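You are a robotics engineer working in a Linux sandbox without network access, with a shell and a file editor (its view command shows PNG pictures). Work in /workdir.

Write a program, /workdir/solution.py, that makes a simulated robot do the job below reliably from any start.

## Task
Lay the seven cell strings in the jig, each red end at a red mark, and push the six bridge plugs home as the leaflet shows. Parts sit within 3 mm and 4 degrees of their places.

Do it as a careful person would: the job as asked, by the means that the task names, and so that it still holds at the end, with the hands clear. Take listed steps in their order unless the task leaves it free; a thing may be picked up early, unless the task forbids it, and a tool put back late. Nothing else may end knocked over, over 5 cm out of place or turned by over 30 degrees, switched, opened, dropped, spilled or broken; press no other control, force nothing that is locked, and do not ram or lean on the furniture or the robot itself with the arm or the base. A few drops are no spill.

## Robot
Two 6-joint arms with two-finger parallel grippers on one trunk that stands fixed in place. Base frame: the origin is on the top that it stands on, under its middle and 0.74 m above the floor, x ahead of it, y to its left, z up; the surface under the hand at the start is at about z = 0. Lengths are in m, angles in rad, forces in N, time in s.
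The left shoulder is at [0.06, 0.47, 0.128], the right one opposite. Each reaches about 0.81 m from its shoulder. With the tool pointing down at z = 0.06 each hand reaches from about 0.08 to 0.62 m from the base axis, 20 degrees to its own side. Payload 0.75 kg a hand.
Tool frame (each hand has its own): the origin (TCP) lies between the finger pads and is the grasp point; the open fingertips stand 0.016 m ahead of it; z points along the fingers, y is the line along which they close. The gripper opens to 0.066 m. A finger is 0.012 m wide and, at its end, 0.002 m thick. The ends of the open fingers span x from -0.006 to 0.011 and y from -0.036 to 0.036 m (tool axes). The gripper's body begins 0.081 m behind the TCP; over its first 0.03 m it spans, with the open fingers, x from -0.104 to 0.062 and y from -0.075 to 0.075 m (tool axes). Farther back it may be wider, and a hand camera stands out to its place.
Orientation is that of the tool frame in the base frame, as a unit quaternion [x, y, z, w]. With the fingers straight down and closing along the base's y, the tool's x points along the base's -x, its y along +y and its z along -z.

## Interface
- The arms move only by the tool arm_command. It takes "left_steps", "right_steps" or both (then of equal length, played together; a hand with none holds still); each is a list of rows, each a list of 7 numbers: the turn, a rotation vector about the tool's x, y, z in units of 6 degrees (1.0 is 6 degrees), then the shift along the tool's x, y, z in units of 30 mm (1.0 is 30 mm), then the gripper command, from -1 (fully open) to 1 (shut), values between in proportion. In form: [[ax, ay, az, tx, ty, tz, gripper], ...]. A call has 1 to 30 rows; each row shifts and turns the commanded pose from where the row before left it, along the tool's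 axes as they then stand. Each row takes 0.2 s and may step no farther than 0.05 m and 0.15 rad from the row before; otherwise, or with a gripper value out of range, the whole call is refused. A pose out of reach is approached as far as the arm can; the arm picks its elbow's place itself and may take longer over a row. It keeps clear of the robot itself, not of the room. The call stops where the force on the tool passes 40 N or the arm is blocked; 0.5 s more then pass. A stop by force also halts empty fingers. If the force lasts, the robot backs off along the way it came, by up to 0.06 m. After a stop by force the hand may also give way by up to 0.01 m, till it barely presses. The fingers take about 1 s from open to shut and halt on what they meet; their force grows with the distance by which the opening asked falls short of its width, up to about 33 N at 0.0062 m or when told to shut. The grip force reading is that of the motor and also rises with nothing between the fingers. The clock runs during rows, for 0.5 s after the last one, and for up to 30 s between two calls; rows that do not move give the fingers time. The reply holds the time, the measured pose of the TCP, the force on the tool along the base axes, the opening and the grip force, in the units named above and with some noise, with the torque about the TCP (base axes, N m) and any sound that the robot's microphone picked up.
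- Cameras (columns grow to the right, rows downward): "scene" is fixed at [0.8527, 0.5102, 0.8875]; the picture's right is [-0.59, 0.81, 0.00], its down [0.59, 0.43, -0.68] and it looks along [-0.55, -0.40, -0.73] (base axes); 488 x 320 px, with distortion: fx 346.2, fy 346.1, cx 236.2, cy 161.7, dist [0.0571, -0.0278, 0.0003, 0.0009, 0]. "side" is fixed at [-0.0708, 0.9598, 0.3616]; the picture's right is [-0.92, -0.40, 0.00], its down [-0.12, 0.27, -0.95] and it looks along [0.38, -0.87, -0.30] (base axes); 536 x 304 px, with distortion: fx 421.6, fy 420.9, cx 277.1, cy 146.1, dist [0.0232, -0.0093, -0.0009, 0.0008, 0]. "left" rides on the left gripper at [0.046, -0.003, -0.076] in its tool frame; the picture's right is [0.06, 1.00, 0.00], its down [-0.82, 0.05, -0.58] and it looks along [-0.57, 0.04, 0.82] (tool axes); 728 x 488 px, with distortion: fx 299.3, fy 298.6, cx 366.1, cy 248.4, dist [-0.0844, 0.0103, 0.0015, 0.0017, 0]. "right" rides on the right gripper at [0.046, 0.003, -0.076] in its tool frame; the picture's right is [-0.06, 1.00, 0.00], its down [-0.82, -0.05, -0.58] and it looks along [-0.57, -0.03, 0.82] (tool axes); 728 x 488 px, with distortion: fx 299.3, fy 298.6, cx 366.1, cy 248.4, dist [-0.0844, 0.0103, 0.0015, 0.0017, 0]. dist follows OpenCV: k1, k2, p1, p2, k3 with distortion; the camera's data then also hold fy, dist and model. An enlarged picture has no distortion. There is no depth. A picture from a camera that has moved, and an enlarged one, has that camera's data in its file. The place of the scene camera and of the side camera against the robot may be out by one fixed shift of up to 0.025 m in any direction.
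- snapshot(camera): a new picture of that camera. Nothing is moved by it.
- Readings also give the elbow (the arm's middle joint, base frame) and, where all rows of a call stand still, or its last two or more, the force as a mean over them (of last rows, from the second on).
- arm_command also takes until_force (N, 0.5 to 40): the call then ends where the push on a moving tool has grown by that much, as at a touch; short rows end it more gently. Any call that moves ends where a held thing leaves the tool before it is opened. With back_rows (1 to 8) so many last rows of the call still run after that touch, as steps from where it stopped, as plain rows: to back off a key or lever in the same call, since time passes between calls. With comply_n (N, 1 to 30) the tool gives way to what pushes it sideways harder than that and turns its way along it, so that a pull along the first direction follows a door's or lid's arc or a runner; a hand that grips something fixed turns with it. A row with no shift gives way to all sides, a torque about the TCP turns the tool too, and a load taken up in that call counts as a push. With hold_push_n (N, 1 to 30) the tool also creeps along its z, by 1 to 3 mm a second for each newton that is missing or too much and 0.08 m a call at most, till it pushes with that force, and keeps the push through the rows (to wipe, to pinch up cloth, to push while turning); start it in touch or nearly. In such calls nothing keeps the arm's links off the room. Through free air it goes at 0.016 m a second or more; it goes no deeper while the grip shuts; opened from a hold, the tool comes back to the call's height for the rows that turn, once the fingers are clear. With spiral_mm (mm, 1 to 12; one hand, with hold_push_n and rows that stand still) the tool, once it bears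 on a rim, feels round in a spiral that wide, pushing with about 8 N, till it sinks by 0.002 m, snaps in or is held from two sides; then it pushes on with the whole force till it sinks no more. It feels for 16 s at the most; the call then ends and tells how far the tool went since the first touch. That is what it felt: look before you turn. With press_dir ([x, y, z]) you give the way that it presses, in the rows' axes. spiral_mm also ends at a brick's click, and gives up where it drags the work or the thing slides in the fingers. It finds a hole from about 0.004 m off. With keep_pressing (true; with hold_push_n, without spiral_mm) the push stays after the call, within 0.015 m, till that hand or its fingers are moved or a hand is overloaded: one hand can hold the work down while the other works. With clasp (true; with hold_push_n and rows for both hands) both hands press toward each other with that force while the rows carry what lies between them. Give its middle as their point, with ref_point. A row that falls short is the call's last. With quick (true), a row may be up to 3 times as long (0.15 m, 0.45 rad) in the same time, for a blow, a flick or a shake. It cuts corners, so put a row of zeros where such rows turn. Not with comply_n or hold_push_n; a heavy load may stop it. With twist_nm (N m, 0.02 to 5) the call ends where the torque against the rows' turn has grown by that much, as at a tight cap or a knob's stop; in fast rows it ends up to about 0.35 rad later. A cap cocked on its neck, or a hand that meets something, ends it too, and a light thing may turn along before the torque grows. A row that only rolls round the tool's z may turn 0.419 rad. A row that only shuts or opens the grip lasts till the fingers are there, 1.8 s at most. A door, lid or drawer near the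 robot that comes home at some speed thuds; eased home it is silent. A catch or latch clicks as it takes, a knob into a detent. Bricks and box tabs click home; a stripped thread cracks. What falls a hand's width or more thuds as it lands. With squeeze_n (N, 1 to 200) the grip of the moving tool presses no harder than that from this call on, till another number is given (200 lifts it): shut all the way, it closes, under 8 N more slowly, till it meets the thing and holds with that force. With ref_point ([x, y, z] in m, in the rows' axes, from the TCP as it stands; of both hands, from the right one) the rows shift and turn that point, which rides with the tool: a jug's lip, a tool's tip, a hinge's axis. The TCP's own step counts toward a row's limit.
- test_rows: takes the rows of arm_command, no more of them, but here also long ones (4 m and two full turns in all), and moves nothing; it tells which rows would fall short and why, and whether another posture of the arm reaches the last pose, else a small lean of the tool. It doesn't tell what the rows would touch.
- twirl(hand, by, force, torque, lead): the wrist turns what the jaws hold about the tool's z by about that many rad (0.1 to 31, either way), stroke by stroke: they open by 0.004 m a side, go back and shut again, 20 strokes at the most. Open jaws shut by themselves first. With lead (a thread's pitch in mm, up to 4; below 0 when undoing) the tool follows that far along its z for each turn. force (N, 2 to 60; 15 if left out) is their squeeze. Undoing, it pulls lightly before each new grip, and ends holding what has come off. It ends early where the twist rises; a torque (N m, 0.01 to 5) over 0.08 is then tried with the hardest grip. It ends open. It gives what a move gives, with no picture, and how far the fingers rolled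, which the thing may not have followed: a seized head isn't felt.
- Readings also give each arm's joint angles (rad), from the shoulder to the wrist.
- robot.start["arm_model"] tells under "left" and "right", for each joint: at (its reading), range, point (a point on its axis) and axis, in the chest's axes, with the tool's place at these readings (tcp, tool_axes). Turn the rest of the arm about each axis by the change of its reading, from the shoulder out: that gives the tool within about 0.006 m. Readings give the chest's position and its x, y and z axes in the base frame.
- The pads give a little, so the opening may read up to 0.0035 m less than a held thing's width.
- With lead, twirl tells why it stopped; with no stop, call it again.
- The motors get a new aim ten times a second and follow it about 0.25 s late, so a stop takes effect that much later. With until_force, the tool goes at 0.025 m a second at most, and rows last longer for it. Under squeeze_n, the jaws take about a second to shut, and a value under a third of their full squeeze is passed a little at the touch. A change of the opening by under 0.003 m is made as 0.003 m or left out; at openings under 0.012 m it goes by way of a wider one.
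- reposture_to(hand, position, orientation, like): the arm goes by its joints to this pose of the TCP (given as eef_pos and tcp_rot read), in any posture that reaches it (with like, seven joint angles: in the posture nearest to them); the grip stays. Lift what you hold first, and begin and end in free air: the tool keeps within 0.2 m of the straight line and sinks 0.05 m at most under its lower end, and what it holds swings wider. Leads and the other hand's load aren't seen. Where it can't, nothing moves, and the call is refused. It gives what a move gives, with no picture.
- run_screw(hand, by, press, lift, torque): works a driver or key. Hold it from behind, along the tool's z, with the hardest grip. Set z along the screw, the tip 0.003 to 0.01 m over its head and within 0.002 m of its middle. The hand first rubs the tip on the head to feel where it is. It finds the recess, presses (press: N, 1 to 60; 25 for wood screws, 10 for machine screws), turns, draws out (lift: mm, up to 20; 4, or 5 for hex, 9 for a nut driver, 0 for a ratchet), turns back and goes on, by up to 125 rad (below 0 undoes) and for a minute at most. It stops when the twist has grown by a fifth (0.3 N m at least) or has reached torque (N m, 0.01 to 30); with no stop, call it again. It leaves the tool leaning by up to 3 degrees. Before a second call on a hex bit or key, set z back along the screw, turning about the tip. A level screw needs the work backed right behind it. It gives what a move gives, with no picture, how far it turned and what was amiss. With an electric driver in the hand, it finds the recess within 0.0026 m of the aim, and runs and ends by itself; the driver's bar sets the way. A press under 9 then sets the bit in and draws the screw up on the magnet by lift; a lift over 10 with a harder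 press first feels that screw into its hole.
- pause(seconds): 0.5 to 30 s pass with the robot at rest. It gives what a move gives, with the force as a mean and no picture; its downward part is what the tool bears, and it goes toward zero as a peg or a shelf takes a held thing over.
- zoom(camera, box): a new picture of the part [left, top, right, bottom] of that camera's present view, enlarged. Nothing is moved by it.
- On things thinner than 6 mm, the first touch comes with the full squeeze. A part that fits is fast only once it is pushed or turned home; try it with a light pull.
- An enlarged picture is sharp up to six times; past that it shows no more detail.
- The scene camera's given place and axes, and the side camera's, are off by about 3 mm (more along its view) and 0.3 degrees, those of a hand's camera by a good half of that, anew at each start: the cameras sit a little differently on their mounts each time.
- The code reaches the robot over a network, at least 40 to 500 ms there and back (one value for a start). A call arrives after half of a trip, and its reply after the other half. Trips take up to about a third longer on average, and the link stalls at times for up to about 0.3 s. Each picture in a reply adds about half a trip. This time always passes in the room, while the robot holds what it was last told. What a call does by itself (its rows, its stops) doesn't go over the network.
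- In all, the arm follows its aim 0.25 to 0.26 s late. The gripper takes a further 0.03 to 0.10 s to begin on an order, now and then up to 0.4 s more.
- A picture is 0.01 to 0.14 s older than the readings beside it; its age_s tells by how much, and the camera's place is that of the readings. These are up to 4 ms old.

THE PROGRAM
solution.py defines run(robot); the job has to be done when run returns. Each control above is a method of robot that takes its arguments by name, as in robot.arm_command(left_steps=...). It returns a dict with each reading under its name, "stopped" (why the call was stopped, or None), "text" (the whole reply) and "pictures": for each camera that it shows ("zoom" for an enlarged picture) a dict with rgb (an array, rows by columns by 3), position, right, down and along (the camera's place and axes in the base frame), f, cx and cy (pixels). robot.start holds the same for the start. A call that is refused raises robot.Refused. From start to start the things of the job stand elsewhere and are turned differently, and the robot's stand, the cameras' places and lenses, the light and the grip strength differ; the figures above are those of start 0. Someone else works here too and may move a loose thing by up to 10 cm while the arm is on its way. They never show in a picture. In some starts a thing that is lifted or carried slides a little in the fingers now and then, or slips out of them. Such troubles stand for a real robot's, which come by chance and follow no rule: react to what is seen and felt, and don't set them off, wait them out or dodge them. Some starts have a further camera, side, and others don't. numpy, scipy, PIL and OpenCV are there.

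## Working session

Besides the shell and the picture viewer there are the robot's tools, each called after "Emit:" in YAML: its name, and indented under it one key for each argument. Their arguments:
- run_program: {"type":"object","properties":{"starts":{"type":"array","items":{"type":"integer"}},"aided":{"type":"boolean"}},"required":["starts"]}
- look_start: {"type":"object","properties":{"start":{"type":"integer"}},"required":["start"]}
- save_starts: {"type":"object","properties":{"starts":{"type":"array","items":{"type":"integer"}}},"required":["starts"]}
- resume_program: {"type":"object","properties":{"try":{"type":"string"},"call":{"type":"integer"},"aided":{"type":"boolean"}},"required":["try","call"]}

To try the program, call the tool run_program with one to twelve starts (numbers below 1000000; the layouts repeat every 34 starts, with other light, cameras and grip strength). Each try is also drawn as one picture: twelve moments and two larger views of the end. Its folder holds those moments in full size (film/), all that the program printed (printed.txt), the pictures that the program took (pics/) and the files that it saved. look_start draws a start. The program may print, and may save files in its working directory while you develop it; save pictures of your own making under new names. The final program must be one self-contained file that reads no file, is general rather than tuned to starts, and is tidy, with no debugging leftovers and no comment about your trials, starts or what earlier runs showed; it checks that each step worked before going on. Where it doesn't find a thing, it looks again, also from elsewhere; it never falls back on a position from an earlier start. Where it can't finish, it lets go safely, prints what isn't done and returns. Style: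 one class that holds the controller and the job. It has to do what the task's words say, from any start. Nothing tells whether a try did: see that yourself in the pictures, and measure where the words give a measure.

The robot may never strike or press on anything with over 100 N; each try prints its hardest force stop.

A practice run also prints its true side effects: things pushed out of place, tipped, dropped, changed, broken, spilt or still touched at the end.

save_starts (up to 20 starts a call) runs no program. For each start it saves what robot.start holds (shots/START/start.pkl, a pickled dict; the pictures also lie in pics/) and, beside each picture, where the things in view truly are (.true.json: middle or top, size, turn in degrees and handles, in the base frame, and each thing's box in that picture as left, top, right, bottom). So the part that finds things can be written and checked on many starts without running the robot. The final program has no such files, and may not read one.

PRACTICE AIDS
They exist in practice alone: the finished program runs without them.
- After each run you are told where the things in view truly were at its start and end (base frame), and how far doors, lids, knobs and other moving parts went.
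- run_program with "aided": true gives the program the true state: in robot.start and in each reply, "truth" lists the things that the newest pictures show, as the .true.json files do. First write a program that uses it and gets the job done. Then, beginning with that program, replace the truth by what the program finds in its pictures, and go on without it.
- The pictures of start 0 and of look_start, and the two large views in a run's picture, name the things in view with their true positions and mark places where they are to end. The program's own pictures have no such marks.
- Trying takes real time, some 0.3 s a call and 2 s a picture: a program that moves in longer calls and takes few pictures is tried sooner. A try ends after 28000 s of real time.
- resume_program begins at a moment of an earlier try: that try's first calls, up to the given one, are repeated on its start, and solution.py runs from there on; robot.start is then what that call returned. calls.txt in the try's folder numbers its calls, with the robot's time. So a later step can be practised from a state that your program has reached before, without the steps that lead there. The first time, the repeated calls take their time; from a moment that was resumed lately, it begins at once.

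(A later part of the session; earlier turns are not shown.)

```bash
cd /workdir && cat src/e_work.py src/f_job.py src/z_run.py
```

```text
    # ------------------------------------------------------------ handling

    def measure(self, arm, thing, margin=0.02, strained=False):
        """An enlarged view of a thing and its fit there, or None in its place if the thing isn't as expected.

        One that fits badly or has been strained is sought more widely; a held one may have swivelled between the pads.
        """
        frame = self.where(thing)
        view = self.look(arm, corners(thing.kind, frame, margin))
        result = self.fit(view, thing, frame, np.repeat([0.003, 0.05], 3), 0.007)
        result = self.fit(view, thing, result.pose, np.repeat([0.003, 0.05], 3))
        if strained or result.share < 0.8:
            pivot = self.tool(arm) @ pose(TIP - 0.004 * Z)
            swivels = np.arange(-48, 49, 4) * DEG if arm.held is thing else np.zeros(1)
            other = self.identify(view, thing, pivot @ spin(Y, swivels) @ inv(pivot) @ frame, 0.012)
            if other and other.worth > result.worth + 4:
                result = other
        if result.share < 0.55 or result.count < 20:
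            return view, None
        if arm.held is thing:
            arm.grip = arm.mount @ result.frame
        return view, result

    def jig_in(self, view):
        """The jig's pose as a view shows it, which takes out what is left of the arm's error at that place.

        Where the view holds too little of the jig, the camera's whole picture is taken, or else the one before.
        """
        result = self.fit(view, self.jig, self.jig.pose, np.full(6, 1e-4), 0.004)
        if result.share < 0.6 or result.count < 36:
            result = self.fit(self.look(view.arm), self.jig, self.jig.pose, np.full(6, 1e-4), 0.004)
        if result.share > 0.6 and result.count > 15:
            view.arm.jig = result.pose
        return self.jig.pose if view.arm.jig is None else view.arm.jig

    def pick(self, hop):
        """Takes a part and lifts it. Tells whether it is in the hand."""
        arm, thing = hop.arm, hop.thing
        thing.pose, width = hop.source, WIDTH[thing.kind]
        arm.opening = width + 0.016
        if not (self.clear_way(arm) and self.go(arm, raised(thing.pose @ hop.grasp, HOVER))):
            return False
        self.observe(arm)
        moved = twist(inv(hop.source) @ thing.pose)
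        if thing.lost or norm(moved[:3]) > 0.025 or norm(moved[3:]) > 0.4:
            return False
        result = self.measure(arm, thing)[1]
        if result is None:
            thing.lost = True
            return False
        thing.pose = result.pose
        tool = thing.pose @ hop.grasp
        room, opening = self.room(arm, tool[None], width, self.obstacles(arm, thing))
        if room[0] < 0.0005:
            return False
        arm.opening = opening[0]
        if (self.settle(arm, raised(tool, 0.016)) and self.shift(arm, -0.016 * Z)
                and self.settle(arm, tool, 0.0015, 2) and self.set_opening(arm, 0)
                and abs(arm.width + 0.0012 - width) < 0.003):
            arm.held, arm.grip = thing, inv(self.tool(arm)) @ thing.pose
            self.shift(arm, HOVER * Z)
            if arm.held:
                self.measure(arm, thing)
            return arm.held is thing
        self.let_go(arm, opening[0])
        return False

    def let_go(self, arm, opening):
        """Opens the fingers and lifts them clear."""
        if arm.held:
            arm.held.pose, arm.held = self.where(arm.held), None
        self.set_opening(arm, opening)
        self.shift(arm, 0.018 * Z)
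        arm.opening = max(opening, 0.046)
        self.shift(arm, 0.022 * Z, 0.015)

    def put(self, hop):
        """Puts the held part where a hop takes it, and lets go once it is there. Tells whether it came that far."""
        arm, thing, target = hop.arm, hop.thing, hop.target
        if not (self.clear_way(arm) and self.go(arm, raised(target, 0.022) @ inv(arm.grip))) or not arm.held:
            return False
        view, result = self.measure(arm, thing, 0.03)
        jig = self.jig_in(view) if hop.stop else self.jig.pose
        target = jig @ inv(self.jig.pose) @ target
        room, opening = self.room(arm, (target @ inv(arm.grip))[None], WIDTH[thing.kind], self.obstacles(arm))
        if result is None:
            self.set_down()
        if result is None or room[0] < 0:
            return False
        if hop.stop is None:
            there = self.lower(arm, target)
        elif thing.kind == 'string':
            there = self.lay(arm, target)
        else:
            there = self.insert(arm, inv(jig) @ raised(target, -LOOSE))
        if not there or not arm.held:
            self.shift(arm, 0.025 * Z)
            return False
        self.let_go(arm, opening[0])
        if hop.stop and self.sits(arm, thing, hop.stop) and (thing.kind == 'string' or thing.snapped):
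            thing.goal = hop.stop
        return True

    def lower(self, arm, target, height=0.005, points=NIL):
        """Lines the held part up over a pose and lowers it until it bears lightly. Tells whether it got there."""
        for _ in range(3):
            if not (self.settle(arm, raised(target, height) @ inv(arm.grip), 0.0007, 6, apply(arm.grip, points))
                    and arm.held and self.shift(arm, (target - self.where(arm.held))[2, 3] * Z - 0.0007 * Z, 0.004)):
                return False
            if arm.held and norm((self.where(arm.held) - target)[:3, 3]) < 0.003:
                return True
        return False

    def lay(self, arm, target):
        """Sets the string's held end into its lane first, a little short of the rail, and slides it back to it."""
        end = np.sign(inv(arm.grip)[0, 3])
        pivot = pose(0.085 * end * X)
        entry = target @ pose(-0.0015 * end * X) @ pivot @ spin(Y, 1.2 * DEG * end) @ inv(pivot)
        if not self.lower(arm, entry, 0.008, np.outer([0.08, -0.03], end * X)):
            return False
        for more in (0.0005, 0.001, 0.002):
            short = -end * (inv(target) @ self.tool(arm) @ arm.grip)[0, 3]
            if short > 0.0004:
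                self.shift(arm, (short + more) * end * target[:3, 0])
        return True

    def sight_pins(self, arm, place, strained=False):
        """The held plug's pose when home at a place of the jig, and how far its pins' tips are from the holes."""
        view, result = self.measure(arm, arm.held, strained=strained) if arm.held else (None, None)
        if result is None:
            return None, None
        home = self.jig_in(view) @ place
        return home, apply(result.pose, -PIN_LENGTH * Z) - home[:3, 3]

    def line_up(self, arm, place, offset):
        """Brings the plug's pins over their holes by sight, and a little lower than the rim. Tells whether it did."""
        home = self.sight_pins(arm, place)[0]
        for _ in range(3):
            tips = apply(arm.grip, np.outer(SIGNS, PIN_Y * Y) - PIN_LENGTH * Z)
            if home is None or not self.settle(
                    arm, pose(offset + (PIN_LENGTH + 0.0025) * Z) @ home @ inv(arm.grip), 0.0006, 5, tips):
                return False
            home, miss = self.sight_pins(arm, place)
            if home is None or norm((miss - offset)[:2]) < 0.0008:
                break
        return home is not None and self.glide(arm, pose(offset + (PIN_LENGTH - 0.003) * Z) @ home @ inv(arm.grip), 0.004)

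    def insert(self, arm, place):
        """Presses the plug's pins half way in, firmly only once they are seen to have entered. Tells whether it did."""
        plug = arm.held
        for offset in np.array([NIL, NIL, NIL, X, -X, Y, -Y]) * 0.0009:
            if not self.line_up(arm, place, offset):
                return False
            floor = (self.jig.pose @ place)[2, 3] + LOOSE - 0.001
            for forces, depth in (((3,), 0.001), ((5.5, 8, 10), 0.004)):
                if self.press(arm, arm.grip[:3, 3], forces, floor):
                    plug.presses, plug.snapped = 1, True
                    return True
                home, miss = self.sight_pins(arm, place, True)
                if home is None or miss[2] > -depth or norm(miss[:2]) > 0.003:
                    break
                floor = home[2, 3] + LOOSE - 0.001
            else:
                return True
            self.shift(arm, (0.005 if home is None else 0.004 - min(miss[2], 0)) * Z)
        return False

    def plugged(self, thing, goal):
        """Whether a plug stands with its pins in a goal's sockets."""
        there = inv(self.jig.pose @ goal.place) @ thing.pose
        return there[2, 2] > 0.985 and abs(there[1, 1]) > 0.98 and norm(there[:2, 3]) < 0.003 and there[2, 3] < PIN_LENGTH

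    def sits(self, arm, thing, goal, height=0.0018):
        """Measures a part against the jig in one picture. Tells whether it sits at its goal.

        The picture tells least about the height, so a plug that has been heard to snap home is given more leeway.
        """
        view, result = self.measure(arm, thing, 0.03)
        if result is None:
            return False
        thing.pose = self.jig.pose @ inv(self.jig_in(view)) @ result.pose
        points = corners(thing.kind, pose())[:8:2]
        misses = abs(apply(inv(self.jig.pose @ goal.place) @ thing.pose @ TWINS[thing.kind], points) - points)
        limits = [0.004, 0.004, 0.006] if thing.snapped else [0.0024, 0.0024, height]
        return bool((misses < limits).all((1, 2)).any())

    def examine(self, thing, goal):
        """Looks at a part from close by and aslant, from two sides if need be, and notes whether it sits."""
        thing.goal = None
        for side in (0, 1.5):
            arm = self.turn_camera(thing.pose[:3, 3], 0.15, side, 50 * DEG)
            if arm and self.sits(arm, thing, goal):
                thing.goal = goal
                return
        if arm:
            self.observe(arm)

    def push_home(self, thing, goal):
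        """Presses a plug that stands in its sockets with two fingertips, and notes whether it has gone home."""
        top = apply(thing.pose, PLUG_HEIGHT * Z)
        arm, tool, contact = self.touches(thing, top, heading(self.jig.pose) + np.array([0, np.pi]))
        thing.presses += 1
        if arm is None:
            return
        self.failures.append((arm, tool))
        arm.opening = 0.046
        if not (self.clear_way(arm) and self.go(arm, raised(tool, 0.02))):
            return
        result = self.measure(arm, thing)[1]
        if result is None:
            thing.lost = True
            return
        tool = pose(apply(result.pose, PLUG_HEIGHT * Z) - top) @ tool
        self.set_opening(arm, 0.016)
        if self.settle(arm, raised(tool, 0.002), 0.0007, 6) and self.shift(arm, -0.003 * Z, 0.003):
            thing.snapped |= self.press(arm, contact, (3, 6, 9, 12, 15, 18, 21, 23))
        self.shift(arm, 0.024 * Z)
        self.set_opening(arm, 0.046)
        thing.pose = self.jig.pose @ goal.place if thing.snapped else result.pose
        if self.sits(arm, thing, goal) and thing.snapped:
            thing.goal = goal
        elif thing.snapped or thing.presses > 2:
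            self.examine(thing, goal)

    def drag(self, things):
        """Slides a part that can't be taken where it is, with the shut fingertips on top of it."""
        def top(part):
            box = corners(part.kind, part.pose)[8:16] if part.kind == 'string' else corners(part.kind, part.pose)[:8]
            return np.r_[box.mean(0)[:2], box[:, 2].max()]

        for thing, way in self.drags(things)[:25]:
            arm, tool, contact = self.touches(thing, top(thing), np.arange(0, 360, 30) * DEG, way)
            if arm:
                break
        else:
            for thing in things:
                thing.lost = True
            return
        before, arm.opening = top(thing), 0.046
        if not (self.clear_way(arm) and self.go(arm, raised(tool, HOVER))):
            return
        self.observe(arm)
        if thing.lost or norm(top(thing) - before) > 0.02:
            return
        self.set_opening(arm, 0)
        if self.settle(arm, pose(top(thing) - before + 0.003 * Z) @ tool, 0.0012) and self.shift(arm, -0.004 * Z, 0.003):
            self.wipe(arm, contact, 6, way)
            thing.pose = pose((self.tool(arm) - pose(top(thing) - before) @ tool)[:3, 3] * [1, 1, 0]) @ thing.pose
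        self.shift(arm, HOVER * Z)
        self.set_opening(arm, OPEN)
        self.observe(arm)

    def set_down(self):
        """Lays whatever is in a hand on a free spot of the table, as nearly at rest as the grip allows."""
        for arm in self.arms:
            if not arm.held:
                continue
            thing, spots = arm.held, self.free_spots(arm.held.kind)[::8]
            here = self.where(thing)
            frames = pose(spots[:, :3, 3] * [1, 1, 0] - here[:3, 3] * [1, 1, 0]
                          - corners(thing.kind, here)[:, 2].min() * Z) @ here
            frames = frames[self.room(arm, frames @ inv(arm.grip), WIDTH[thing.kind], self.obstacles(arm))[0] > 0.003]
            if len(frames):
                target = frames[norm(frames[:, :3, 3] - here[:3, 3], axis=1).argmin()]
                if self.go(arm, raised(target, 0.02) @ inv(arm.grip)) and arm.held:
                    self.lower(arm, target)
            self.let_go(arm, WIDTH[thing.kind] + 0.016)
            thing.lost = True

    def find_lost(self):
        """Looks for the things that aren't where they were, and forgets those that can't be found."""
        self.survey({thing.kind for thing in self.things if thing.lost})
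        self.things = [thing for thing in self.things if not thing.lost]

    # ------------------------------------------------------------ the job

    def set_goals(self):
        """The places of the parts in the jig's frame, in the leaflet's order."""
        self.goals = [SimpleNamespace(kind='string', name=f'the string of lane {lane + 1}',
                                      place=pose([0, lane_y(lane), -LANE_DEPTH], np.pi * (red_side(lane) < 0) * Z))
                      for lane in (0, 2, 4, 6, 1, 3, 5)]
        self.goals += [SimpleNamespace(kind='plug', name=f'bridge plug {k + 1}', place=pose(centre))
                       for k, centre in enumerate(socket_centres())]

    def done(self, goal):
        return any(thing.goal is goal for thing in self.things)

    def undone(self, kinds=COUNT):
        return [goal for goal in self.goals if goal.kind in kinds and not self.done(goal)]

    def occupant(self, goal):
        """The part that lies about at a goal, if there is one."""
        for thing in self.all(goal.kind):
            there = inv(self.jig.pose @ goal.place) @ thing.pose
            if not thing.lost and not any(arm.held is thing for arm in self.arms) and norm(there[:3, 3]) < 0.02:
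                return thing
        return None

    def prepare(self):
        """Calibrates the arms and finds everything on the table. Tells whether the work can begin."""
        for arm in self.arms:
            self.resync(arm)
        views = []
        for arm in self.arms:
            own = self.learn_arm(arm)
            if not own:
                return False
            views += own
        for view in views:
            self.chart(view)
        self.find_wall()
        self.find_leaflet(views)
        for arm, yaw in product(self.arms[::-1], (0, 35 * DEG)):
            tool = downward(apply(self.jig.pose, [-0.06, arm.side * 0.1, 0.2]), -arm.side * yaw, 30 * DEG)
            if self.missing('leaflet') and self.clear_way(arm) and self.go(arm, tool):
                views.append(self.look(arm))
                self.find_leaflet(views)
        self.survey(('holder', 'string', 'plug'))
        return True

    def fill(self, goal):
        """Works at a goal until a part has been seen to sit there. Tells whether one does."""
        searched = False
        for _ in range(20):
            held = [arm.held for arm in self.arms if arm.held]
            if not held and any(thing.lost for thing in self.things):
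                self.find_lost()
            if self.done(goal):
                return True
            occupant = self.occupant(goal)
            if not held and occupant and goal.kind == 'plug' and self.plugged(occupant, goal):
                self.push_home(occupant, goal)
                continue
            free = [thing for thing in self.all(goal.kind)
                    if thing.goal is None and not thing.lost and (thing is occupant or not thing.presses)]
            things = held or [thing for thing in free if thing is occupant] or [
                thing for thing in free if self.over_jig(thing.pose[:3, 3])] or free
            if not things:
                if searched:
                    break
                searched = True
                self.survey([goal.kind])
                continue
            hop = self.plan(goal, things)
            if hop is None:
                self.set_down() if held else self.drag(things)
            elif held and not self.put(hop):
                self.failures.append((hop.arm, hop.target @ hop.grasp))
            elif not held and not self.pick(hop):
                self.failures.append((hop.arm, hop.source @ hop.grasp))
        self.set_down()
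        return self.done(goal)

    def inspect(self):
        """Looks at every part in the jig once more; those that don't sit right lose their goals."""
        for side in SIGNS:
            arm = self.turn_camera(apply(self.jig.pose, [0, side * 0.07, 0]), 0.27)
            doubtful = [thing for thing in self.things if thing.goal and side * (thing.goal.place[1, 3] + MM) > 0
                        and not (arm and self.sits(arm, thing, thing.goal, 0.004))]
            for thing in doubtful:
                self.examine(thing, thing.goal)

    def attempt(self, step, *arguments):
        """Does a step. If the robot refuses a call of it, gives None and leaves the arms aiming where they stand."""
        try:
            return step(*arguments)
        except self.robot.Refused as refusal:
            print('The robot refused a call:', refusal)
            for arm in self.arms:
                self.resync(arm)
            return None

    def run(self):
        try:
            if self.attempt(self.prepare):
                for kinds in (['string'], ['string', 'plug']):
                    for _ in range(3):
                        for goal in self.undone(kinds):
                            self.attempt(self.fill, goal)
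                        self.attempt(self.inspect)
                        if not self.undone(kinds):
                            break
        finally:
            self.attempt(self.set_down)
            for arm in self.arms:
                self.attempt(self.park, arm)
            undone = ', '.join(goal.name for goal in self.undone())
            print('Not done: ' + undone if undone else 'All strings are laid and all plugs are home.')


def run(robot):
    StringJob(robot).run()
```

```bash
cd /workdir && cat build.sh sub.py sm.sh tr.sh t_v.py t_go.py dev/common.py dev/trace.py; ls runs | tail -30
```

```text
#!/bin/bash
# usage: build.sh [dev tail]   -> solution.py
cd /workdir
cat src/[a-y]_*.py > job.py
if [ -n "$1" ]; then cat job.py dev/common.py dev/$1.py > solution.py; else cat job.py src/z_run.py > solution.py; fi
python3 -c "import ast;ast.parse(open('solution.py').read())"
def sub(f,a,b):
    s=open(f).read(); assert s.count(a)==1,(f,a[:60],s.count(a)); open(f,'w').write(s.replace(a,b))
def between(f,a,b,new):
    s=open(f).read(); i=s.index(a); k=s.index(b,i) if b else len(s); open(f,'w').write(s[:i]+new+s[k:])
#!/bin/bash
# short summary of oddities in a run
for r in "$@"; do echo "#### $r"; grep -E "FAIL|NO PLAN|SET DOWN|drag|find_lost|examine|[^s] -> False|stop|thud|low$|add -> .*NEW" runs/$r/trace.txt | grep -v "^ *[0-9.]* *play_rows -> f .*F [-0-9.]*  $" | sed 's/play_rows -> //; s/stops so far[^N]*N//; s/  */ /g' | cut -c1-${W:-140}; done
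#!/bin/bash
# tr.sh run [from] [to]
grep -v "measure -> [01]" runs/$1/trace.txt | sed 's/play_rows -> //; s/sight_pins -> //; s/stops so far[^N]*N//' | awk -v a=${2:-0} -v b=${3:-99999} '$1>=a && $1<=b' | grep -v "pick -> True\|  put \|insert $" | sed 's/  */ /g' | cut -c1-150
from off import *
import subprocess
run=sys.argv[1]; fs=[pic_at(run,float(t)) for t in sys.argv[4:]]
print(fs); subprocess.run(['python3','mont.py','v/m.png',sys.argv[2],sys.argv[3]]+fs)
from off import *
np.set_printoptions(precision=1)
run='039_start25'; j=load(run+'/start.pkl'); G=pickle.load(open(f'runs/{run}/glides.pkl','rb'))
g=[g for g in G if 409<g['t']<411][0]; a=j.right; a.q=g['q1']; a.opening=0; a.width=.017
j.left.q=joints_for(j.left.shoulder,downward([0.33,0.43,0.19]))-j.left.offset
S=j.all('string'); held=near(j,'string',[.352,-.492]); rest=[s for s in S if s is not held]
rest.sort(key=lambda s:s.pose[1,3])
for s,goal in zip(rest,j.goals[:4]): s.pose=j.jig.pose@goal.place
v=view_of(j,a,pic_at(run,412.8),.017); a.q=g['q1']
held.pose=raised(held.pose,.035); a.held=held; a.grip=inv(j.tool(a))@held.pose
r=j.fit(v,held,v.pose@inv(a.mount)@inv(GRASPS['string'][10][0]) if 0 else v.pose@inv(a.mount)@inv([gr for gr,c in GRASPS['string'] if c==0 and gr[0,3]>0][0]),np.repeat([.003,.05],3),.007); print(r.share); a.grip=a.mount@r.frame
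goal=raised(j.jig.pose@j.goals[4].place,.022)@inv(a.grip)
def travel(arm,legs,pace=.03):
    for leg in legs:
        path=j.timed(arm,leg,pace); T=links(arm.shoulder,path)[1]; F=T@arm.grip
        gap=j.load_gap('string',F,j.obstacles(arm))
        print('leg',len(path))
        for t,f,gp in zip(T,F,gap): print('  tcp',t[:3,3]*1e3,'far',apply(f,[-.085,0,0])*1e3,'gap',round(gp*1e3,1))
j.travel=travel; j.go(a,goal)

import pickle, time
np.set_printoptions(precision=2, suppress=True, linewidth=190)
def mmdeg(T): return twist(T)*np.repeat([1e3,1/DEG],3)
def true_pose(t):
    yaw=np.radians(t['yaw']+90); c=np.array(t['centre'])
    if 'string' in t['name']: return 'string',pose([c[0],c[1],c[2]-.0105],yaw*Z)
    if t['name']=='bridge plug':
        if t['tilt']>45: return 'plug',pose(c,yaw*Z)@spin(Y,-np.pi/2)@pose(-.0045*Z)
        return 'plug',pose(c,yaw*Z)@pose(-.0045*Z)
    if 'holder' in t['name']: return 'holder',pose([c[0],c[1],0],(yaw-np.pi/2)*Z)
    if 'leaflet' in t['name']: return 'leaflet',pose([c[0],c[1],0],yaw*Z)@pose(-.0965*X,LEAFLET_LEAN*Y)
    return None,None
def overlay(job,view,thing,res):
    im=view.image[...,:3].astype(np.uint8).copy()
    e=visible(view,res.frame,job.model(thing,res.pose),job.solids(view,thing))
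    if len(e):
        _,px,ac=edge_pixels(view,res.frame,e); sc=(view.focal[0]/300)**.7; off,f=find_edges(view,px,ac,e[:,15:19],1.5*sc)
        for u,o in zip(px,f&(abs(off)<.8*sc)): cv2.circle(im,tuple(np.round(u*16).astype(int)),20,(0,255,0) if o else (255,0,255),-1,cv2.LINE_AA,4)
    return im[...,::-1].copy()
def near(j,kind,xy): return min((t for t in j.things if t.kind==kind),key=lambda t:norm(t.pose[:2,3]-xy))
_n=[0]
def shot(j,v,*pairs):
    im=v.image[...,2::-1].astype(np.uint8)
    for t,r in pairs:
        o=overlay(j,v,t,r); im=np.where((o!=v.image[...,2::-1]).any(2)[...,None],o,im)
    _n[0]+=1; cv2.imwrite(f's{_n[0]}.png',im)
def sound(j): return ' '.join(l for l in j.reply['text'].split('\n') if not l.startswith(('left','right','time','chest')))
def restore(robot,path):
    j=StringJob.__new__(StringJob); d=pickle.load(open('/workdir/runs/'+path,'rb'))[0]; j.__dict__.update(d); j.robot=robot; j.read(robot.start); return j
def truth_near(j,arm,p):
    r=j.robot.snapshot(camera=arm.name); T=r.get('truth'); T=T['things'] if isinstance(T,dict) else T
    T=[t for t in T or [] if t['name']=='bridge plug']
    if not T: return None
    t=min(T,key=lambda t:norm(np.array(t['centre'])[:2]-p[:2])); return t['centre'],t['yaw'],t['tilt'],t['foot_top_z']
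import traceback
def traced(j,body):
    np.set_printoptions(precision=1); F=open('trace.txt','w'); depth=[0]; stats=dict(); V=[]
    def log(*a): print(f"{j.reply.get('time',0):6.1f}",' '*depth[0],*a,file=F,flush=True)
    def P(T): return f"{T[:3,3]*1e3}"
    def wrap(name,before=None,after=None):
        f=getattr(j,name)
        def g(*a,**k):
            if before: log(name,before(*a,**k)); stats[name]=stats.get(name,0)+1
            depth[0]+=1
            try: r=f(*a,**k)
            finally: depth[0]-=1
            if after:
                m=after(r,*a,**k)
                if m is not None: log(name,'->',m)
            return r
        setattr(j,name,g)
    def hop(h): return 'None' if h is None else f"{h.arm.name} {P(h.source)} > {P(h.target)} lean {np.degrees(np.arctan2(h.grasp[0,2],-h.grasp[2,2])):.0f} cost {h.cost:.2f} {h.stop and h.stop.name}"
    def save(name='state.pkl'):
        d={k:v for k,v in j.__dict__.items() if not callable(v)}; pickle.dump((d|dict(robot=None,reply=None),[],None),open(name,'wb'))
    def rel(t,g):
        return min((mmdeg(inv(j.jig.pose@g.place)@t.pose@w) for w in TWINS[t.kind]),key=lambda e:norm(e[3:]))
    last=[None]; look=j.look
    def logged(arm,around=None):
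        v=look(arm,around); last[0]=v; v.n=len(V); V.append(0); return v
    j.look=logged
    def bad(v,t,r,tag):
        _n[0]+=1; cv2.imwrite(f'bad{_n[0]}_{tag}.jpg',overlay(j,v,t,r)); return f'bad{_n[0]}'
    def measured(r,arm,t,*a,**k):
        v,res=r
        if res and res.share>.85 and norm(mmdeg(inv(pre[0])@res.pose))<1.2: return None
        if res is None: return 'FAIL '+bad(v,t,SimpleNamespace(frame=inv(v.pose)@j.where(t),pose=j.where(t)),'measure')
        return f"{res.share:.2f} {res.count} {mmdeg(inv(pre[0])@res.pose)}"+(' '+bad(v,t,res,'low') if res.share<.7 else '')
    pre=[None]; meas=j.measure
    def m2(arm,t,*a,**k): pre[0]=j.where(t); return meas(arm,t,*a,**k)
    j.measure=m2
    wrap('measure',None,measured)
    wrap('prepare',None,lambda r:(save('start.pkl'),r,{k:len(j.all(k)) for k in BOXES})[1:])
    wrap('fill',lambda g:'== '+g.name,lambda r,g:None if r else 'FAILED')
    wrap('plan',None,lambda r,*a:'NO PLAN' if r is None else None)
    wrap('pick',hop,lambda r,h:f"{r} w {h.arm.width}"); wrap('put',hop)
    wrap('go',None,lambda r,a,g:None if r else f'FAILED {a.name} {P(j.tool(a))} {P(g)}')
    wrap('play_rows',None,lambda r,a,*x,**k:(f"{k.get('hold_push_n','')} F {a.force} {sound(j)[:170]}") if not PR[0] and (r['stopped'] or 'heard' in r['text'] or 'hold_push_n' in k) else None)
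    wrap('settle',None,lambda r,a,g,*x:None if norm((j.tool(a)-g)[:3,3])<.0018 else f"{r} off {(j.tool(a)-g)[:3,3]*1e3}")
    wrap('lower',None,lambda r,a,g,*x:a.held and f"{mmdeg(inv(g)@j.where(a.held))}")
    wrap('lay',None,lambda r,a,g:a.held and f"{mmdeg(inv(g)@j.where(a.held))}")
    wrap('insert',lambda a,g:'',lambda r,a,g:f"{r}")
    JF=[None]; fit=j.fit
    def fit2(v,t,*a,**k):
        r=fit(v,t,*a,**k)
        if t is j.jig: JF[0]=f"{'wide' if v.focal[0]<330 else 'zoom'} {r.share:.2f} {r.count}"
        return r
    j.fit=fit2
    wrap('sight_pins',None,lambda r,a,g,*x:None if r[0] is None else f"{r[1]*1e3} rot {mmdeg(inv(r[0])@j.where(a.held))[3:]} jig {JF[0]} {(r[0]-j.jig.pose@g)[:3,3]*1e3}")
    PR=[None]; pr=j.press
    def pr2(a,point,forces,*x):
        PR[0]=(j.tool(a),point,list(forces)); log('press',a.name,f'lean {np.degrees(np.arccos(-j.tool(a)[2,2])):.1f}')
        try: return pr(a,point,forces,*x)
        finally: PR[0]=None
    j.press=pr2
    def pressed(r,a,*x,**k):
        if PR[0]: T,p,fs=PR[0]; return f"f {fs.pop(0)} tip {(apply(j.tool(a),p)-apply(T,p))*1e3} rot {twist(j.tool(a)@inv(T))[3:]/DEG} F {a.force[2]} {'SNAP' if 'snap' in r['text'] else ''} {r['stopped'] or ''}"
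    wrap('play_rows',None,pressed)
    wrap('sits',None,lambda r,a,t,g,*x:f"{r} {rel(t,g)}")
    wrap('add',None,lambda r,k,T:f"{k} {P(T)} z {T[2,:3]}")
    wrap('push_home',lambda t,g:''); wrap('examine',lambda t,g:g.name); wrap('drag',lambda ts:' '.join(P(t.pose) for t in ts)); wrap('inspect',lambda:'')
    wrap('find_lost',lambda:' '.join(t.kind+P(t.pose) for t in j.things if t.lost)); wrap('survey',lambda k:k)
    sd=j.set_down
    def sd2():
        if any(a.held for a in j.arms): log('SET DOWN'); stats['set_down']=stats.get('set_down',0)+1
        return sd()
    j.set_down=sd2
    GL=[]; gl=j.glide
    def gl2(a,goal,pace=.008,least=.002):
        rec=dict(t=j.reply['time'],arm=a.name,q0=a.q.copy(),aim0=a.aim.copy(),goal=joints_for(a.shoulder,goal)-a.offset,bias=a.bias.copy(),least=least,free=np.ndim(least)>0,held=a.held and a.held.kind)
        r=gl(a,goal,pace,least); rec.update(q1=a.q.copy(),aim1=a.aim.copy(),ok=r); GL.append(rec); return r
    j.glide=gl2
    try: body()
    finally: pickle.dump(GL,open('glides.pkl','wb')); save(); print(stats,len(V),'pics')
def run(robot):
    j=StringJob(robot); traced(j,j.run)
035_start14
035_start16
035_start17
035_start18
035_start19
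035_start7
036_start20
036_start21
036_start22
036_start23
036_start25
036_start26
036_start28
036_start29
036_start30
036_start31
036_start32
036_start33
037_start20
037_start25
038_start20
038_start25
039_start1
039_start14
039_start17
039_start20
039_start23
039_start25
039_start27
039_start8
```

```bash
cd /workdir && ./sm.sh 039_start23 039_start27; echo; ./tr.sh 039_start27 | head -150
```

```text
#### 039_start23
 561.5 F [ 0.9 -0.5 0.2] stopped in row 16 (left hand): the held thing left the tool; the commanded pose is now the measured one
 562.7 go -> FAILED left [275.3 -29.1 98.6] [287.7 -50.8 63.5]
 562.7 find_lost string[346.5 -29.9 74.5]
 572.9 go -> FAILED right [329.7 -48.8 241.3] [327.6 -50.9 243.2]
 636.5 pick -> False w 0.034
1831.3 examine bridge plug 5
#### 039_start27
 453.4 pick -> False w 0.0339
 562.3 plan -> NO PLAN
 562.3 drag [ 199.3 -489.1 -0. ]
 832.7 go -> FAILED right [ 405.6 -294.8 81.1] [352.5 62.1 74.3]
 832.7 go -> FAILED right [ 405.6 -294.8 81.1] [352.5 62.1 74.3]
 832.7 go -> FAILED right [ 405.6 -294.8 81.1] [352.5 62.1 74.3]
 832.7 go -> FAILED right [ 405.6 -294.8 81.1] [352.5 62.1 74.3]
 832.7 go -> FAILED right [ 405.6 -294.8 81.1] [167. 17.9 74.3]
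 987.5 F [ 1. -0.5 1.7] stopped in row 16 (right hand): the held thing left the tool; the commanded pose is now the measured one
 988.3 go -> FAILED right [ 165.2 -167.9 99.1] [ 151.9 -161.9 80. ]
 988.3 find_lost plug[ 167.5 -168.4 73.6]
1161.1 go -> FAILED right [ 493.6 -533.6 53.6] [163.8 18.6 78.6]
1161.1 go -> FAILED right [ 493.6 -533.6 53.6] [163.8 18.6 78.6]
1161.1 go -> FAILED right [ 493.6 -533.6 53.6] [163.8 18.6 78.6]
1161.1 go -> FAILED right [ 493.6 -533.6 53.6] [163.8 18.6 78.6]
1161.1 go -> FAILED right [ 493.6 -533.6 53.6] [163.8 18.6 78.6]

 6.5 add -> jig [269.7 -45.3 22.1] z [0. 0. 1.]
 59.5 add -> leaflet [424.1 27.5 0. ] z [-0.5 -0. 0.9]
 59.5 survey ('holder', 'string', 'plug')
 69.0 add -> holder [ 446.9 -345.4 0. ] z [0. 0. 1.]
 69.0 add -> string [ 254.6 -335.7 0. ] z [ 0. -0. 1.]
 69.0 add -> plug [ 341.7 -507.6 6.3] z [-1. 0. -0.]
 69.0 add -> plug [ 470.1 -529.6 6. ] z [-1. -0. 0.]
 69.0 add -> plug [ 427.7 -356.1 22. ] z [-0. -0. 1.]
 69.0 add -> plug [ 465.3 -333.4 22. ] z [ 0. -0. 1.]
 76.8 add -> string [260.4 336.8 0.5] z [-0. 0. 1.]
 76.8 add -> string [285.4 150.3 0. ] z [0. 0. 1.]
 76.8 add -> string [277.6 235.2 0. ] z [ 0. -0. 1.]
 95.8 add -> string [ 259.6 -263.4 0. ] z [ 0. -0. 1.]
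 108.1 add -> string [260.1 425.4 0. ] z [-0. -0. 1.]
 118.3 add -> string [ 199.3 -489.1 -0. ] z [-0. 0. 1.]
 156.6 add -> plug [ 398.7 -302.2 22. ] z [-0. 0. 1.]
 156.6 add -> plug [ 436.8 -279.6 22. ] z [ 0. -0. 1.]
 156.6 prepare -> (True, {'jig': 1, 'string': 7, 'plug': 6, 'holder': 1, 'leaflet': 1})
 156.6 fill == the string of lane 1
 156.6 pick right [ 254.6 -335.7 0. ] > [ 258.4 -185. 18.5] lean -0 cost 0.17 the string of lane 1
 197.0 lower -> [-0.3 -1.1 0.1 -0. -0. 0.2]
 199.9 lay -> [ 1. -1.1 2.6 -0.5 1.2 0.1]
 204.9 sits -> True [ 0.6 -0.6 -0.3 0. 0. -0.1]
 204.9 fill == the string of lane 3
 204.9 pick right [ 259.6 -263.4 0. ] > [258.9 -95. 18.5] lean -0 cost 0.17 the string of lane 3
 234.2 lower -> [ 0.7 -0.5 0.4 -0.2 -0.1 -0.3]
 238.6 lay -> [ 0.8 -0.2 2.6 -0.2 1.1 -0.5]
 243.8 sits -> True [ 0.5 -0.1 -0.3 0.1 0. -0.5]
 243.8 fill == the string of lane 5
 243.8 pick left [260.4 336.8 0.5] > [259.5 -5. 18.5] lean -0 cost 0.17 the string of lane 5
 261.7 settle -> True off [-0.7 -0.5 -1.6]
 277.9 lower -> [ 0.1 -0.9 1.4 0.1 0.1 0.3]
 282.9 pick left [ 90.7 189.4 1.4] > [259.5 -5. 18.5] lean -0 cost 0.17 the string of lane 5
 309.6 settle -> True off [ 1.4 -0.6 1.6]
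 311.5 lower -> [-2.1 -0. 1.4 0.3 0.3 0.4]
 313.0 lay -> [1. 0.3 2.9 0.3 1.3 0.2]
 318.0 sits -> True [-0.1 0.2 -1.1 -0.1 0.2 0.2]
 318.0 fill == the string of lane 7
 318.0 pick left [285.4 150.3 0. ] > [260. 85. 18.5] lean 0 cost 0.17 the string of lane 7
 347.8 lower -> [-1.1 -0.1 0.5 0.2 -0.1 0.1]
 347.8 lay -> [ 0.3 -0.1 2.3 0.2 -1.3 0.1]
 352.8 sits -> True [ 1.4 0.3 -1. -0.4 -0.4 -0.1]
 352.8 fill == the string of lane 2
 352.8 pick left [277.6 235.2 0. ] > [135. 235. 0.] lean 0 cost 4.69 None
 391.5 lower -> [ 0.3 0.1 0.4 -0.1 0.1 0. ]
 396.6 pick right [134.9 235.3 0.4] > [ 258.7 -140. 18.5] lean 25 cost 2.40 the string of lane 2
 419.3 settle -> True off [ 0.5 -0.8 -1.9]
 440.6 lower -> [-1.1 -0.6 1.1 0.1 0.3 -0. ]
 445.6 pick right [ 226.1 -304.4 1.1] > [ 258.7 -140. 18.5] lean -0 cost 0.17 the string of lane 2
 453.4 pick -> False w 0.0339
 453.4 pick right [ 225.6 -308.8 -0.3] > [ 258.7 -140. 18.5] lean 0 cost 0.17 the string of lane 2
 494.6 lower -> [ 0.6 1.1 0.8 0.5 -0. 0.1]
 497.5 lay -> [-0.1 -0.2 4.5 1.1 -1.5 0. ]
 502.4 sits -> True [ 0.4 -0.4 -0.3 -0. 0. -0.1]
 502.4 fill == the string of lane 4
 502.4 pick left [260.1 425.4 0. ] > [259.2 -50. 18.5] lean -0 cost 0.97 the string of lane 4
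 552.9 lower -> [ 2. -1.4 1.2 -0.1 0.1 -0.2]
 557.3 lay -> [-0.6 -1.2 2. -0.3 -1.2 -0.1]
 562.3 sits -> True [-0.6 -0.6 -0.2 0.5 -0.5 -0.1]
 562.3 fill == the string of lane 6
 562.3 plan -> NO PLAN
 562.3 drag [ 199.3 -489.1 -0. ]
 593.7 pick right [ 220.8 -487.9 0. ] > [ 270. -350. 0.] lean -25 cost 3.86 None
 617.2 lower -> [ 0.1 -1.9 1.1 -0.1 0.2 0.3]
 622.2 pick right [ 271.3 -348.6 1.1] > [259.7 40. 18.5] lean 0 cost 1.17 the string of lane 6
 656.9 settle -> True off [-0.8 -0.9 -1.7]
 658.6 lower -> [-0.7 0.2 0. -0. -0.1 0.1]
 663.1 lay -> [-1.1 -0.6 2.8 -0.1 -1.3 -0.3]
 668.2 sits -> True [-0.6 -0.3 -0.4 0. 0. -0.1]
 668.2 inspect 
 677.1 sits -> True [ 0.5 0.2 -0.4 -0.2 0. 0.2]
 677.1 sits -> True [ 0.6 0.4 -0.7 -0.4 0.2 -0. ]
 677.1 sits -> True [-0.7 -0.7 -0.4 0.3 -0.2 0.1]
 677.1 sits -> True [-0.6 -0.4 -0.7 0.2 -0.3 -0. ]
 685.8 sits -> True [ 0.8 -0.7 -0.4 0.1 0.3 -0.1]
 685.8 sits -> True [ 0.3 -0.3 -0.1 0.1 -0. -0.1]
 685.8 sits -> True [ 0.6 -0.1 -0.1 0.1 0. -0.5]
 685.8 fill == bridge plug 1
 685.8 pick right [ 427.7 -356.1 22. ] > [ 362.8 -118.1 32.5] lean 20 cost 0.00 bridge plug 1
 704.0 [ 1.3 -0.2 15.7] rot [ 0.2 0.8 -0.2] jig zoom 0.98 80 [-1.2 0.5 0.4]
 712.4 settle -> True off [-1.2 -0.9 -1.7]
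 712.4 [-1.5 -1.3 0.8] rot [-0.3 0.3 0.2] jig zoom 0.97 64 [-1. 0.6 0.3]
 720.0 [0.4 0.3 2. ] rot [-0.2 -0.1 -0.2] jig zoom 0.95 69 [-1. 0.5 0.5]
 722.0 press right lean 20.4
 723.5 f 3 tip [-0.4 -0.9 -0.7] rot [ 0.2 0.4 -0.2] F 7.5 
 724.4 [ 0.2 0.2 -2.4] rot [ 0. 0.3 -0.2] jig zoom 0.92 57 [-1.4 0.7 0.3]
 724.4 press right lean 19.7
 726.7 f 5.5 tip [ 0. -0.4 -2. ] rot [ 0.3 0.5 -0.4] F 7.1 
 728.1 f 8 tip [ 0.1 -0.2 -5.7] rot [ 0.5 0.9 -0.8] F 9.0 
 729.0 [-0.1 -0.2 -8.1] rot [ 0.3 1. -0.9] jig zoom 0.96 47 [-1.1 0.7 0.4]
 729.0 insert -> True
 734.7 sits -> False [ 0.2 -0.2 7.2 0.5 1.1 0.3]
 734.7 push_home 
 748.0 settle -> True off [-0.9 0.4 -2.5]
 749.6 press right lean 0.3
 751.1 f 3 tip [ 0.1 0. -1.4] rot [ 0.1 -0. -0. ] F 8.8 
 752.6 f 6 tip [-0.6 0.2 -2.2] rot [ 0.2 0.1 -0.1] F 11.7 
 754.0 f 9 tip [-0.9 0.1 -3.1] rot [ 0.2 0.1 -0.1] F 16.5 
 755.5 f 12 tip [-1.2 -0.2 -6.8] rot [ 0.1 0.1 -0.1] F 13.1 SNAP 
 760.1 sits -> True [-0.5 -0.4 1. -0.5 0.4 -0.3]
 760.1 fill == bridge plug 2
 760.1 pick right [ 464.7 -332.3 22. ] > [363.3 -28.1 32.5] lean 20 cost 0.00 bridge plug 2
 780.0 [ 1.1 -1. 14. ] rot [ 0.1 0.5 -0.2] jig zoom 0.96 79 [-0.5 1.3 1.6]
 783.8 [0.1 0. 2.4] rot [0.3 0.5 0.2] jig zoom 0.97 73 [-0.4 1. 0.9]
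 785.8 press right lean 20.3
 787.3 f 3 tip [ 0.4 0. -1.6] rot [ 0.3 0.1 -0.2] F 5.3 
 788.2 [-0.1 0.4 -4.1] rot [-0.2 -0.1 0.2] jig zoom 1.00 60 [-0.4 1. 0.8]
 788.2 press right lean 20.3
 790.4 f 5.5 tip [-0. -0.5 -1.2] rot [ 0.2 0.6 -0.5] F 7.1 
 791.9 f 8 tip [-0.2 -0.5 -4.5] rot [ 0.4 0.9 -0.6] F 8.4 
 792.8 [ 0.1 -0.2 -8.9] rot [-0.1 0.7 -0.3] jig zoom 1.00 54 [-0.6 1.1 0.9]
 792.8 insert -> True
 798.6 sits -> False [ 0.2 -0.1 6.5 -0. 0.2 0.1]
 798.6 push_home 
 806.2 press right lean 0.1
 807.7 f 3 tip [-1. -0.3 -2.5] rot [-0.1 0.1 0.1] F 3.5 
 809.2 f 6 tip [-0.8 -0.1 -3.2] rot [ 0.1 -0.1 0.1] F 9.5 
 810.7 f 9 tip [-0.8 -0.2 -4. ] rot [ 0.2 -0.2 0.2] F 15.4 
 812.2 f 12 tip [-0.6 -0.2 -7.8] rot [-0. -0.1 0.2] F 15.8 SNAP 
 816.8 sits -> True [-0.3 -0.2 0.3 -0.2 0.5 -0.1]
 816.8 fill == bridge plug 3
 816.8 pick right [ 395.1 -302.3 22. ] > [363.9 61.9 32.5] lean -35 cost 0.62 bridge plug 3
 832.7 go -> FAILED right [ 405.6 -294.8 81.1] [352.5 62.1 74.3]
 832.7 go -> FAILED right [ 405.6 -294.8 81.1] [352.5 62.1 74.3]
 832.7 go -> FAILED right [ 405.6 -294.8 81.1] [352.5 62.1 74.3]
 832.7 go -> FAILED right [ 405.6 -294.8 81.1] [352.5 62.1 74.3]
 832.7 go -> FAILED right [ 405.6 -294.8 81.1] [167. 17.9 74.3]
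 846.1 [ 3.5 -1.6 13.4] rot [-0.4 -1.4 0. ] jig wide 1.00 28 [-0.6 0.2 1. ]
 854.8 settle -> True off [ 0.3 -0.4 -1.9]
 854.8 [ 0.4 -0.9 0.8] rot [-0.5 -0.1 -0.2] jig wide 0.97 33 [-0.7 0.5 0.8]
 856.9 [-0.6 -0.4 3.2] rot [-0. 0. 0.1] jig wide 1.00 30 [-0.5 0.7 0.5]
 859.5 press right lean 41.0
 860.9 f 3 tip [ 0.7 -1.1 -3.7] rot [-0.3 -0.7 0.2] F 5.4 
 861.8 [ 0.6 -0.5 -3.6] rot [-0.3 -0.7 0.6] jig wide 0.97 34 [-0.6 0.6 0.6]
 861.8 press right lean 40.3
 864.4 f 5.5 tip [-0.3 0.1 -4. ] rot [-0.2 -1.2 0.8] F 12.0 
 865.2 [ 0.7 -0.3 -7.6] rot [-0.8 -1.9 1.2] jig wide 0.89 32 [-0.5 0.3 0.8]
 865.2 insert -> True
 871.3 sits -> False [ 0.4 0.5 9.9 0.2 -1.7 0.1]
 871.3 pick left [155.5 -71.4 33.4] > [363.9 61.9 32.5] lean 20 cost 0.00 bridge plug 3
 901.0 [-0.7 -0.9 14.6] rot [-0.3 1.8 -0. ] jig zoom 1.00 62 [-0.1 0.7 1.3]
 909.2 [0.6 1.3 3.1] rot [-0.3 -0.5 0.5] jig zoom 0.93 53 [-0.2 0.8 1.1]
 916.8 settle -> True off [-0.4 0.8 -2. ]
 916.8 [-0.6 0.9 0.7] rot [-0.1 0.3 -0.3] jig zoom 0.91 52 [-0.1 0.7 0.8]
 924.6 [0.6 0.1 3.5] rot [ 0.2 -0.3 0.3] jig zoom 0.92 55 [-0.1 0.8 1.1]
 926.6 press left lean 20.9
 928.1 f 3 tip [-0.4 0.7 -2.4] rot [-0.3 0.4 0.2] F 3.8 
 929.0 [ 0.4 -0.3 -5. ] rot [-0.3 -0. -0.3] jig zoom 0.88 43 [-0.3 0.7 1.2]
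 929.0 press left lean 20.5
 931.5 f 5.5 tip [ 0.4 0.6 -1. ] rot [-0.5 0.7 0.6] F 7.7 
```

```bash
cd /workdir && cat off.py; ./tr.sh 039_start25 | grep -n "go -> FAILED" | awk '{print $2,$3,$4,$5,$6,$7,$8,$9,$10,$11,$12,$13,$14,$15}' | uniq -c -f1 | head -40; for r in runs/03[5-9]_start*; do n=$(grep -c "go -> FAILED" $r/trace.txt 2>/dev/null); echo -n "$(basename $r):$n "; done
```

```text
import json,pickle,sys
from job import *
exec(open('dev/common.py').read())
def load(path):
    j=StringJob.__new__(StringJob); j.__dict__.update(pickle.load(open('runs/'+path,'rb'))[0]); return j
def view_of(j,arm,png,width=None):
    d=json.load(open(png[:-3]+'json')); d['rgb']=cv2.imread(png)[...,::-1].copy()
    if width is not None: arm.width=width
    j.robot=SimpleNamespace(snapshot=lambda camera:{'pictures':{camera:d}})
    arm.read_mount=getattr(arm,"m0",None) if getattr(arm,"m0",None) is not None else arm.mount
    v=j.look(arm); return v
import glob,os
def pic_of(run,call):
    calls=[l.split() for l in open(f'runs/{run}/calls.txt')]; idx=[int(c[0]) for c in calls if c[-1] in('zoom','snapshot')]
    fs=sorted((f for f in glob.glob(f'runs/{run}/pics/*.png') if not os.path.basename(f).startswith('000')),key=lambda f:int(os.path.basename(f).split('_')[0]))
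    return fs[idx.index(call)-len(idx)]
def pic_at(run,time):
    calls=[l.split() for l in open(f'runs/{run}/calls.txt')]
    c=min((c for c in calls if c[-1] in('zoom','snapshot')),key=lambda c:abs(float(c[1])-time)+.001*int(c[0]))
    return pic_of(run,int(c[0]))
def both(j,v,*pairs):
    im=v.image[...,2::-1].astype(np.uint8)
    for t,r in pairs:
        o=overlay(j,v,t,r); im=np.where((o!=v.image[...,2::-1]).any(2)[...,None],o,im)
    return im
      1 go -> FAILED left [650.2 517.3 157.1] [409.7 266.9 137.1]    
      1 go -> FAILED left [706.2 486.8 93.8] [325.8 64.9 201.8]    
      1 go -> FAILED left [706.3 488.6 94.6] [325.8 64.9 201.8]    
      1 go -> FAILED left [460.8 39.3 127.3] [603.9 456.5 137.1]    
      1 go -> FAILED left [460.8 39.3 127.3] [604.7 487.3 133.2]    
      1 go -> FAILED left [708.5 490.5 91.9] [457. 63.4 93.7]    
      1 go -> FAILED left [708.5 490.5 91.9] [467.6 63.5 94.2]    
      1 go -> FAILED left [708.5 490.5 91.9] [457. 63.4 93.7]    
      1 go -> FAILED left [708.5 490.5 91.9] [467.6 63.5 94.2]    
      1 go -> FAILED left [708.5 490.5 91.9] [457. 63.4 93.7]    
      1 go -> FAILED left [708.5 490.5 91.9] [467.6 63.5 94.2]    
      1 go -> FAILED left [708.5 490.5 91.9] [457. 63.4 93.7]    
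      1 go -> FAILED left [708.5 490.5 91.9] [467.6 63.5 94.2]    
      1 go -> FAILED left [708.5 490.5 91.9] [458.4 63.4 93.6]    
      1 go -> FAILED left [708.5 490.5 91.9] [463.4 63.4 95.5]    
      1 go -> FAILED left [708.5 490.5 91.9] [457. 63.4 93.7]    
      1 go -> FAILED left [708.5 490.5 91.9] [467.6 63.5 94.2]    
      1 go -> FAILED left [708.5 490.5 91.9] [458.4 63.4 93.6]    
      1 go -> FAILED left [708.5 490.5 91.9] [463.4 63.4 95.5]    
      1 go -> FAILED left [708.5 490.5 91.9] [457. 63.4 93.7]    
      1 go -> FAILED left [708.5 490.5 91.9] [467.6 63.5 94.2]    
      1 go -> FAILED left [708.5 490.5 91.9] [458.4 63.4 93.6]    
      1 go -> FAILED left [708.5 490.5 91.9] [463.4 63.4 95.5]    
      1 go -> FAILED left [708.5 490.5 91.9] [257.4 17.9 90.5]    
      1 go -> FAILED left [708.5 490.5 91.9] [325.8 64.9 201.8]    
      1 go -> FAILED left [651.7 513.3 128.2] [409.8 261.9 137.1]    
      1 go -> FAILED left [651.7 513.3 128.2] [411.1 261.5 137.1]    
      1 go -> FAILED left [588.9 508.6 134. ] [593.7 506.4 137.1]   
      1 go -> FAILED right [ 649.3 -253.2 113.9] [ 646.2 -252.8 121.6]  
      1 go -> FAILED left [706.8 485.5 97.5] [325.8 64.9 201.8]    
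035_start12:0 035_start13:0 035_start14:0 035_start16:0 035_start17:0 035_start18:0 035_start19:0 035_start7:0 036_start20:0 036_start21:0 036_start22:0 036_start23:0 036_start25:0 036_start26:0 036_start28:0 036_start29:1 036_start30:0 036_start31:0 036_start32:0 036_start33:0 037_start20: 037_start25: 038_start20: 038_start25: 039_start1:0 039_start14:0 039_start17:1 039_start20:0 039_start23:2 039_start25:30 039_start27:11 039_start8:1 
```

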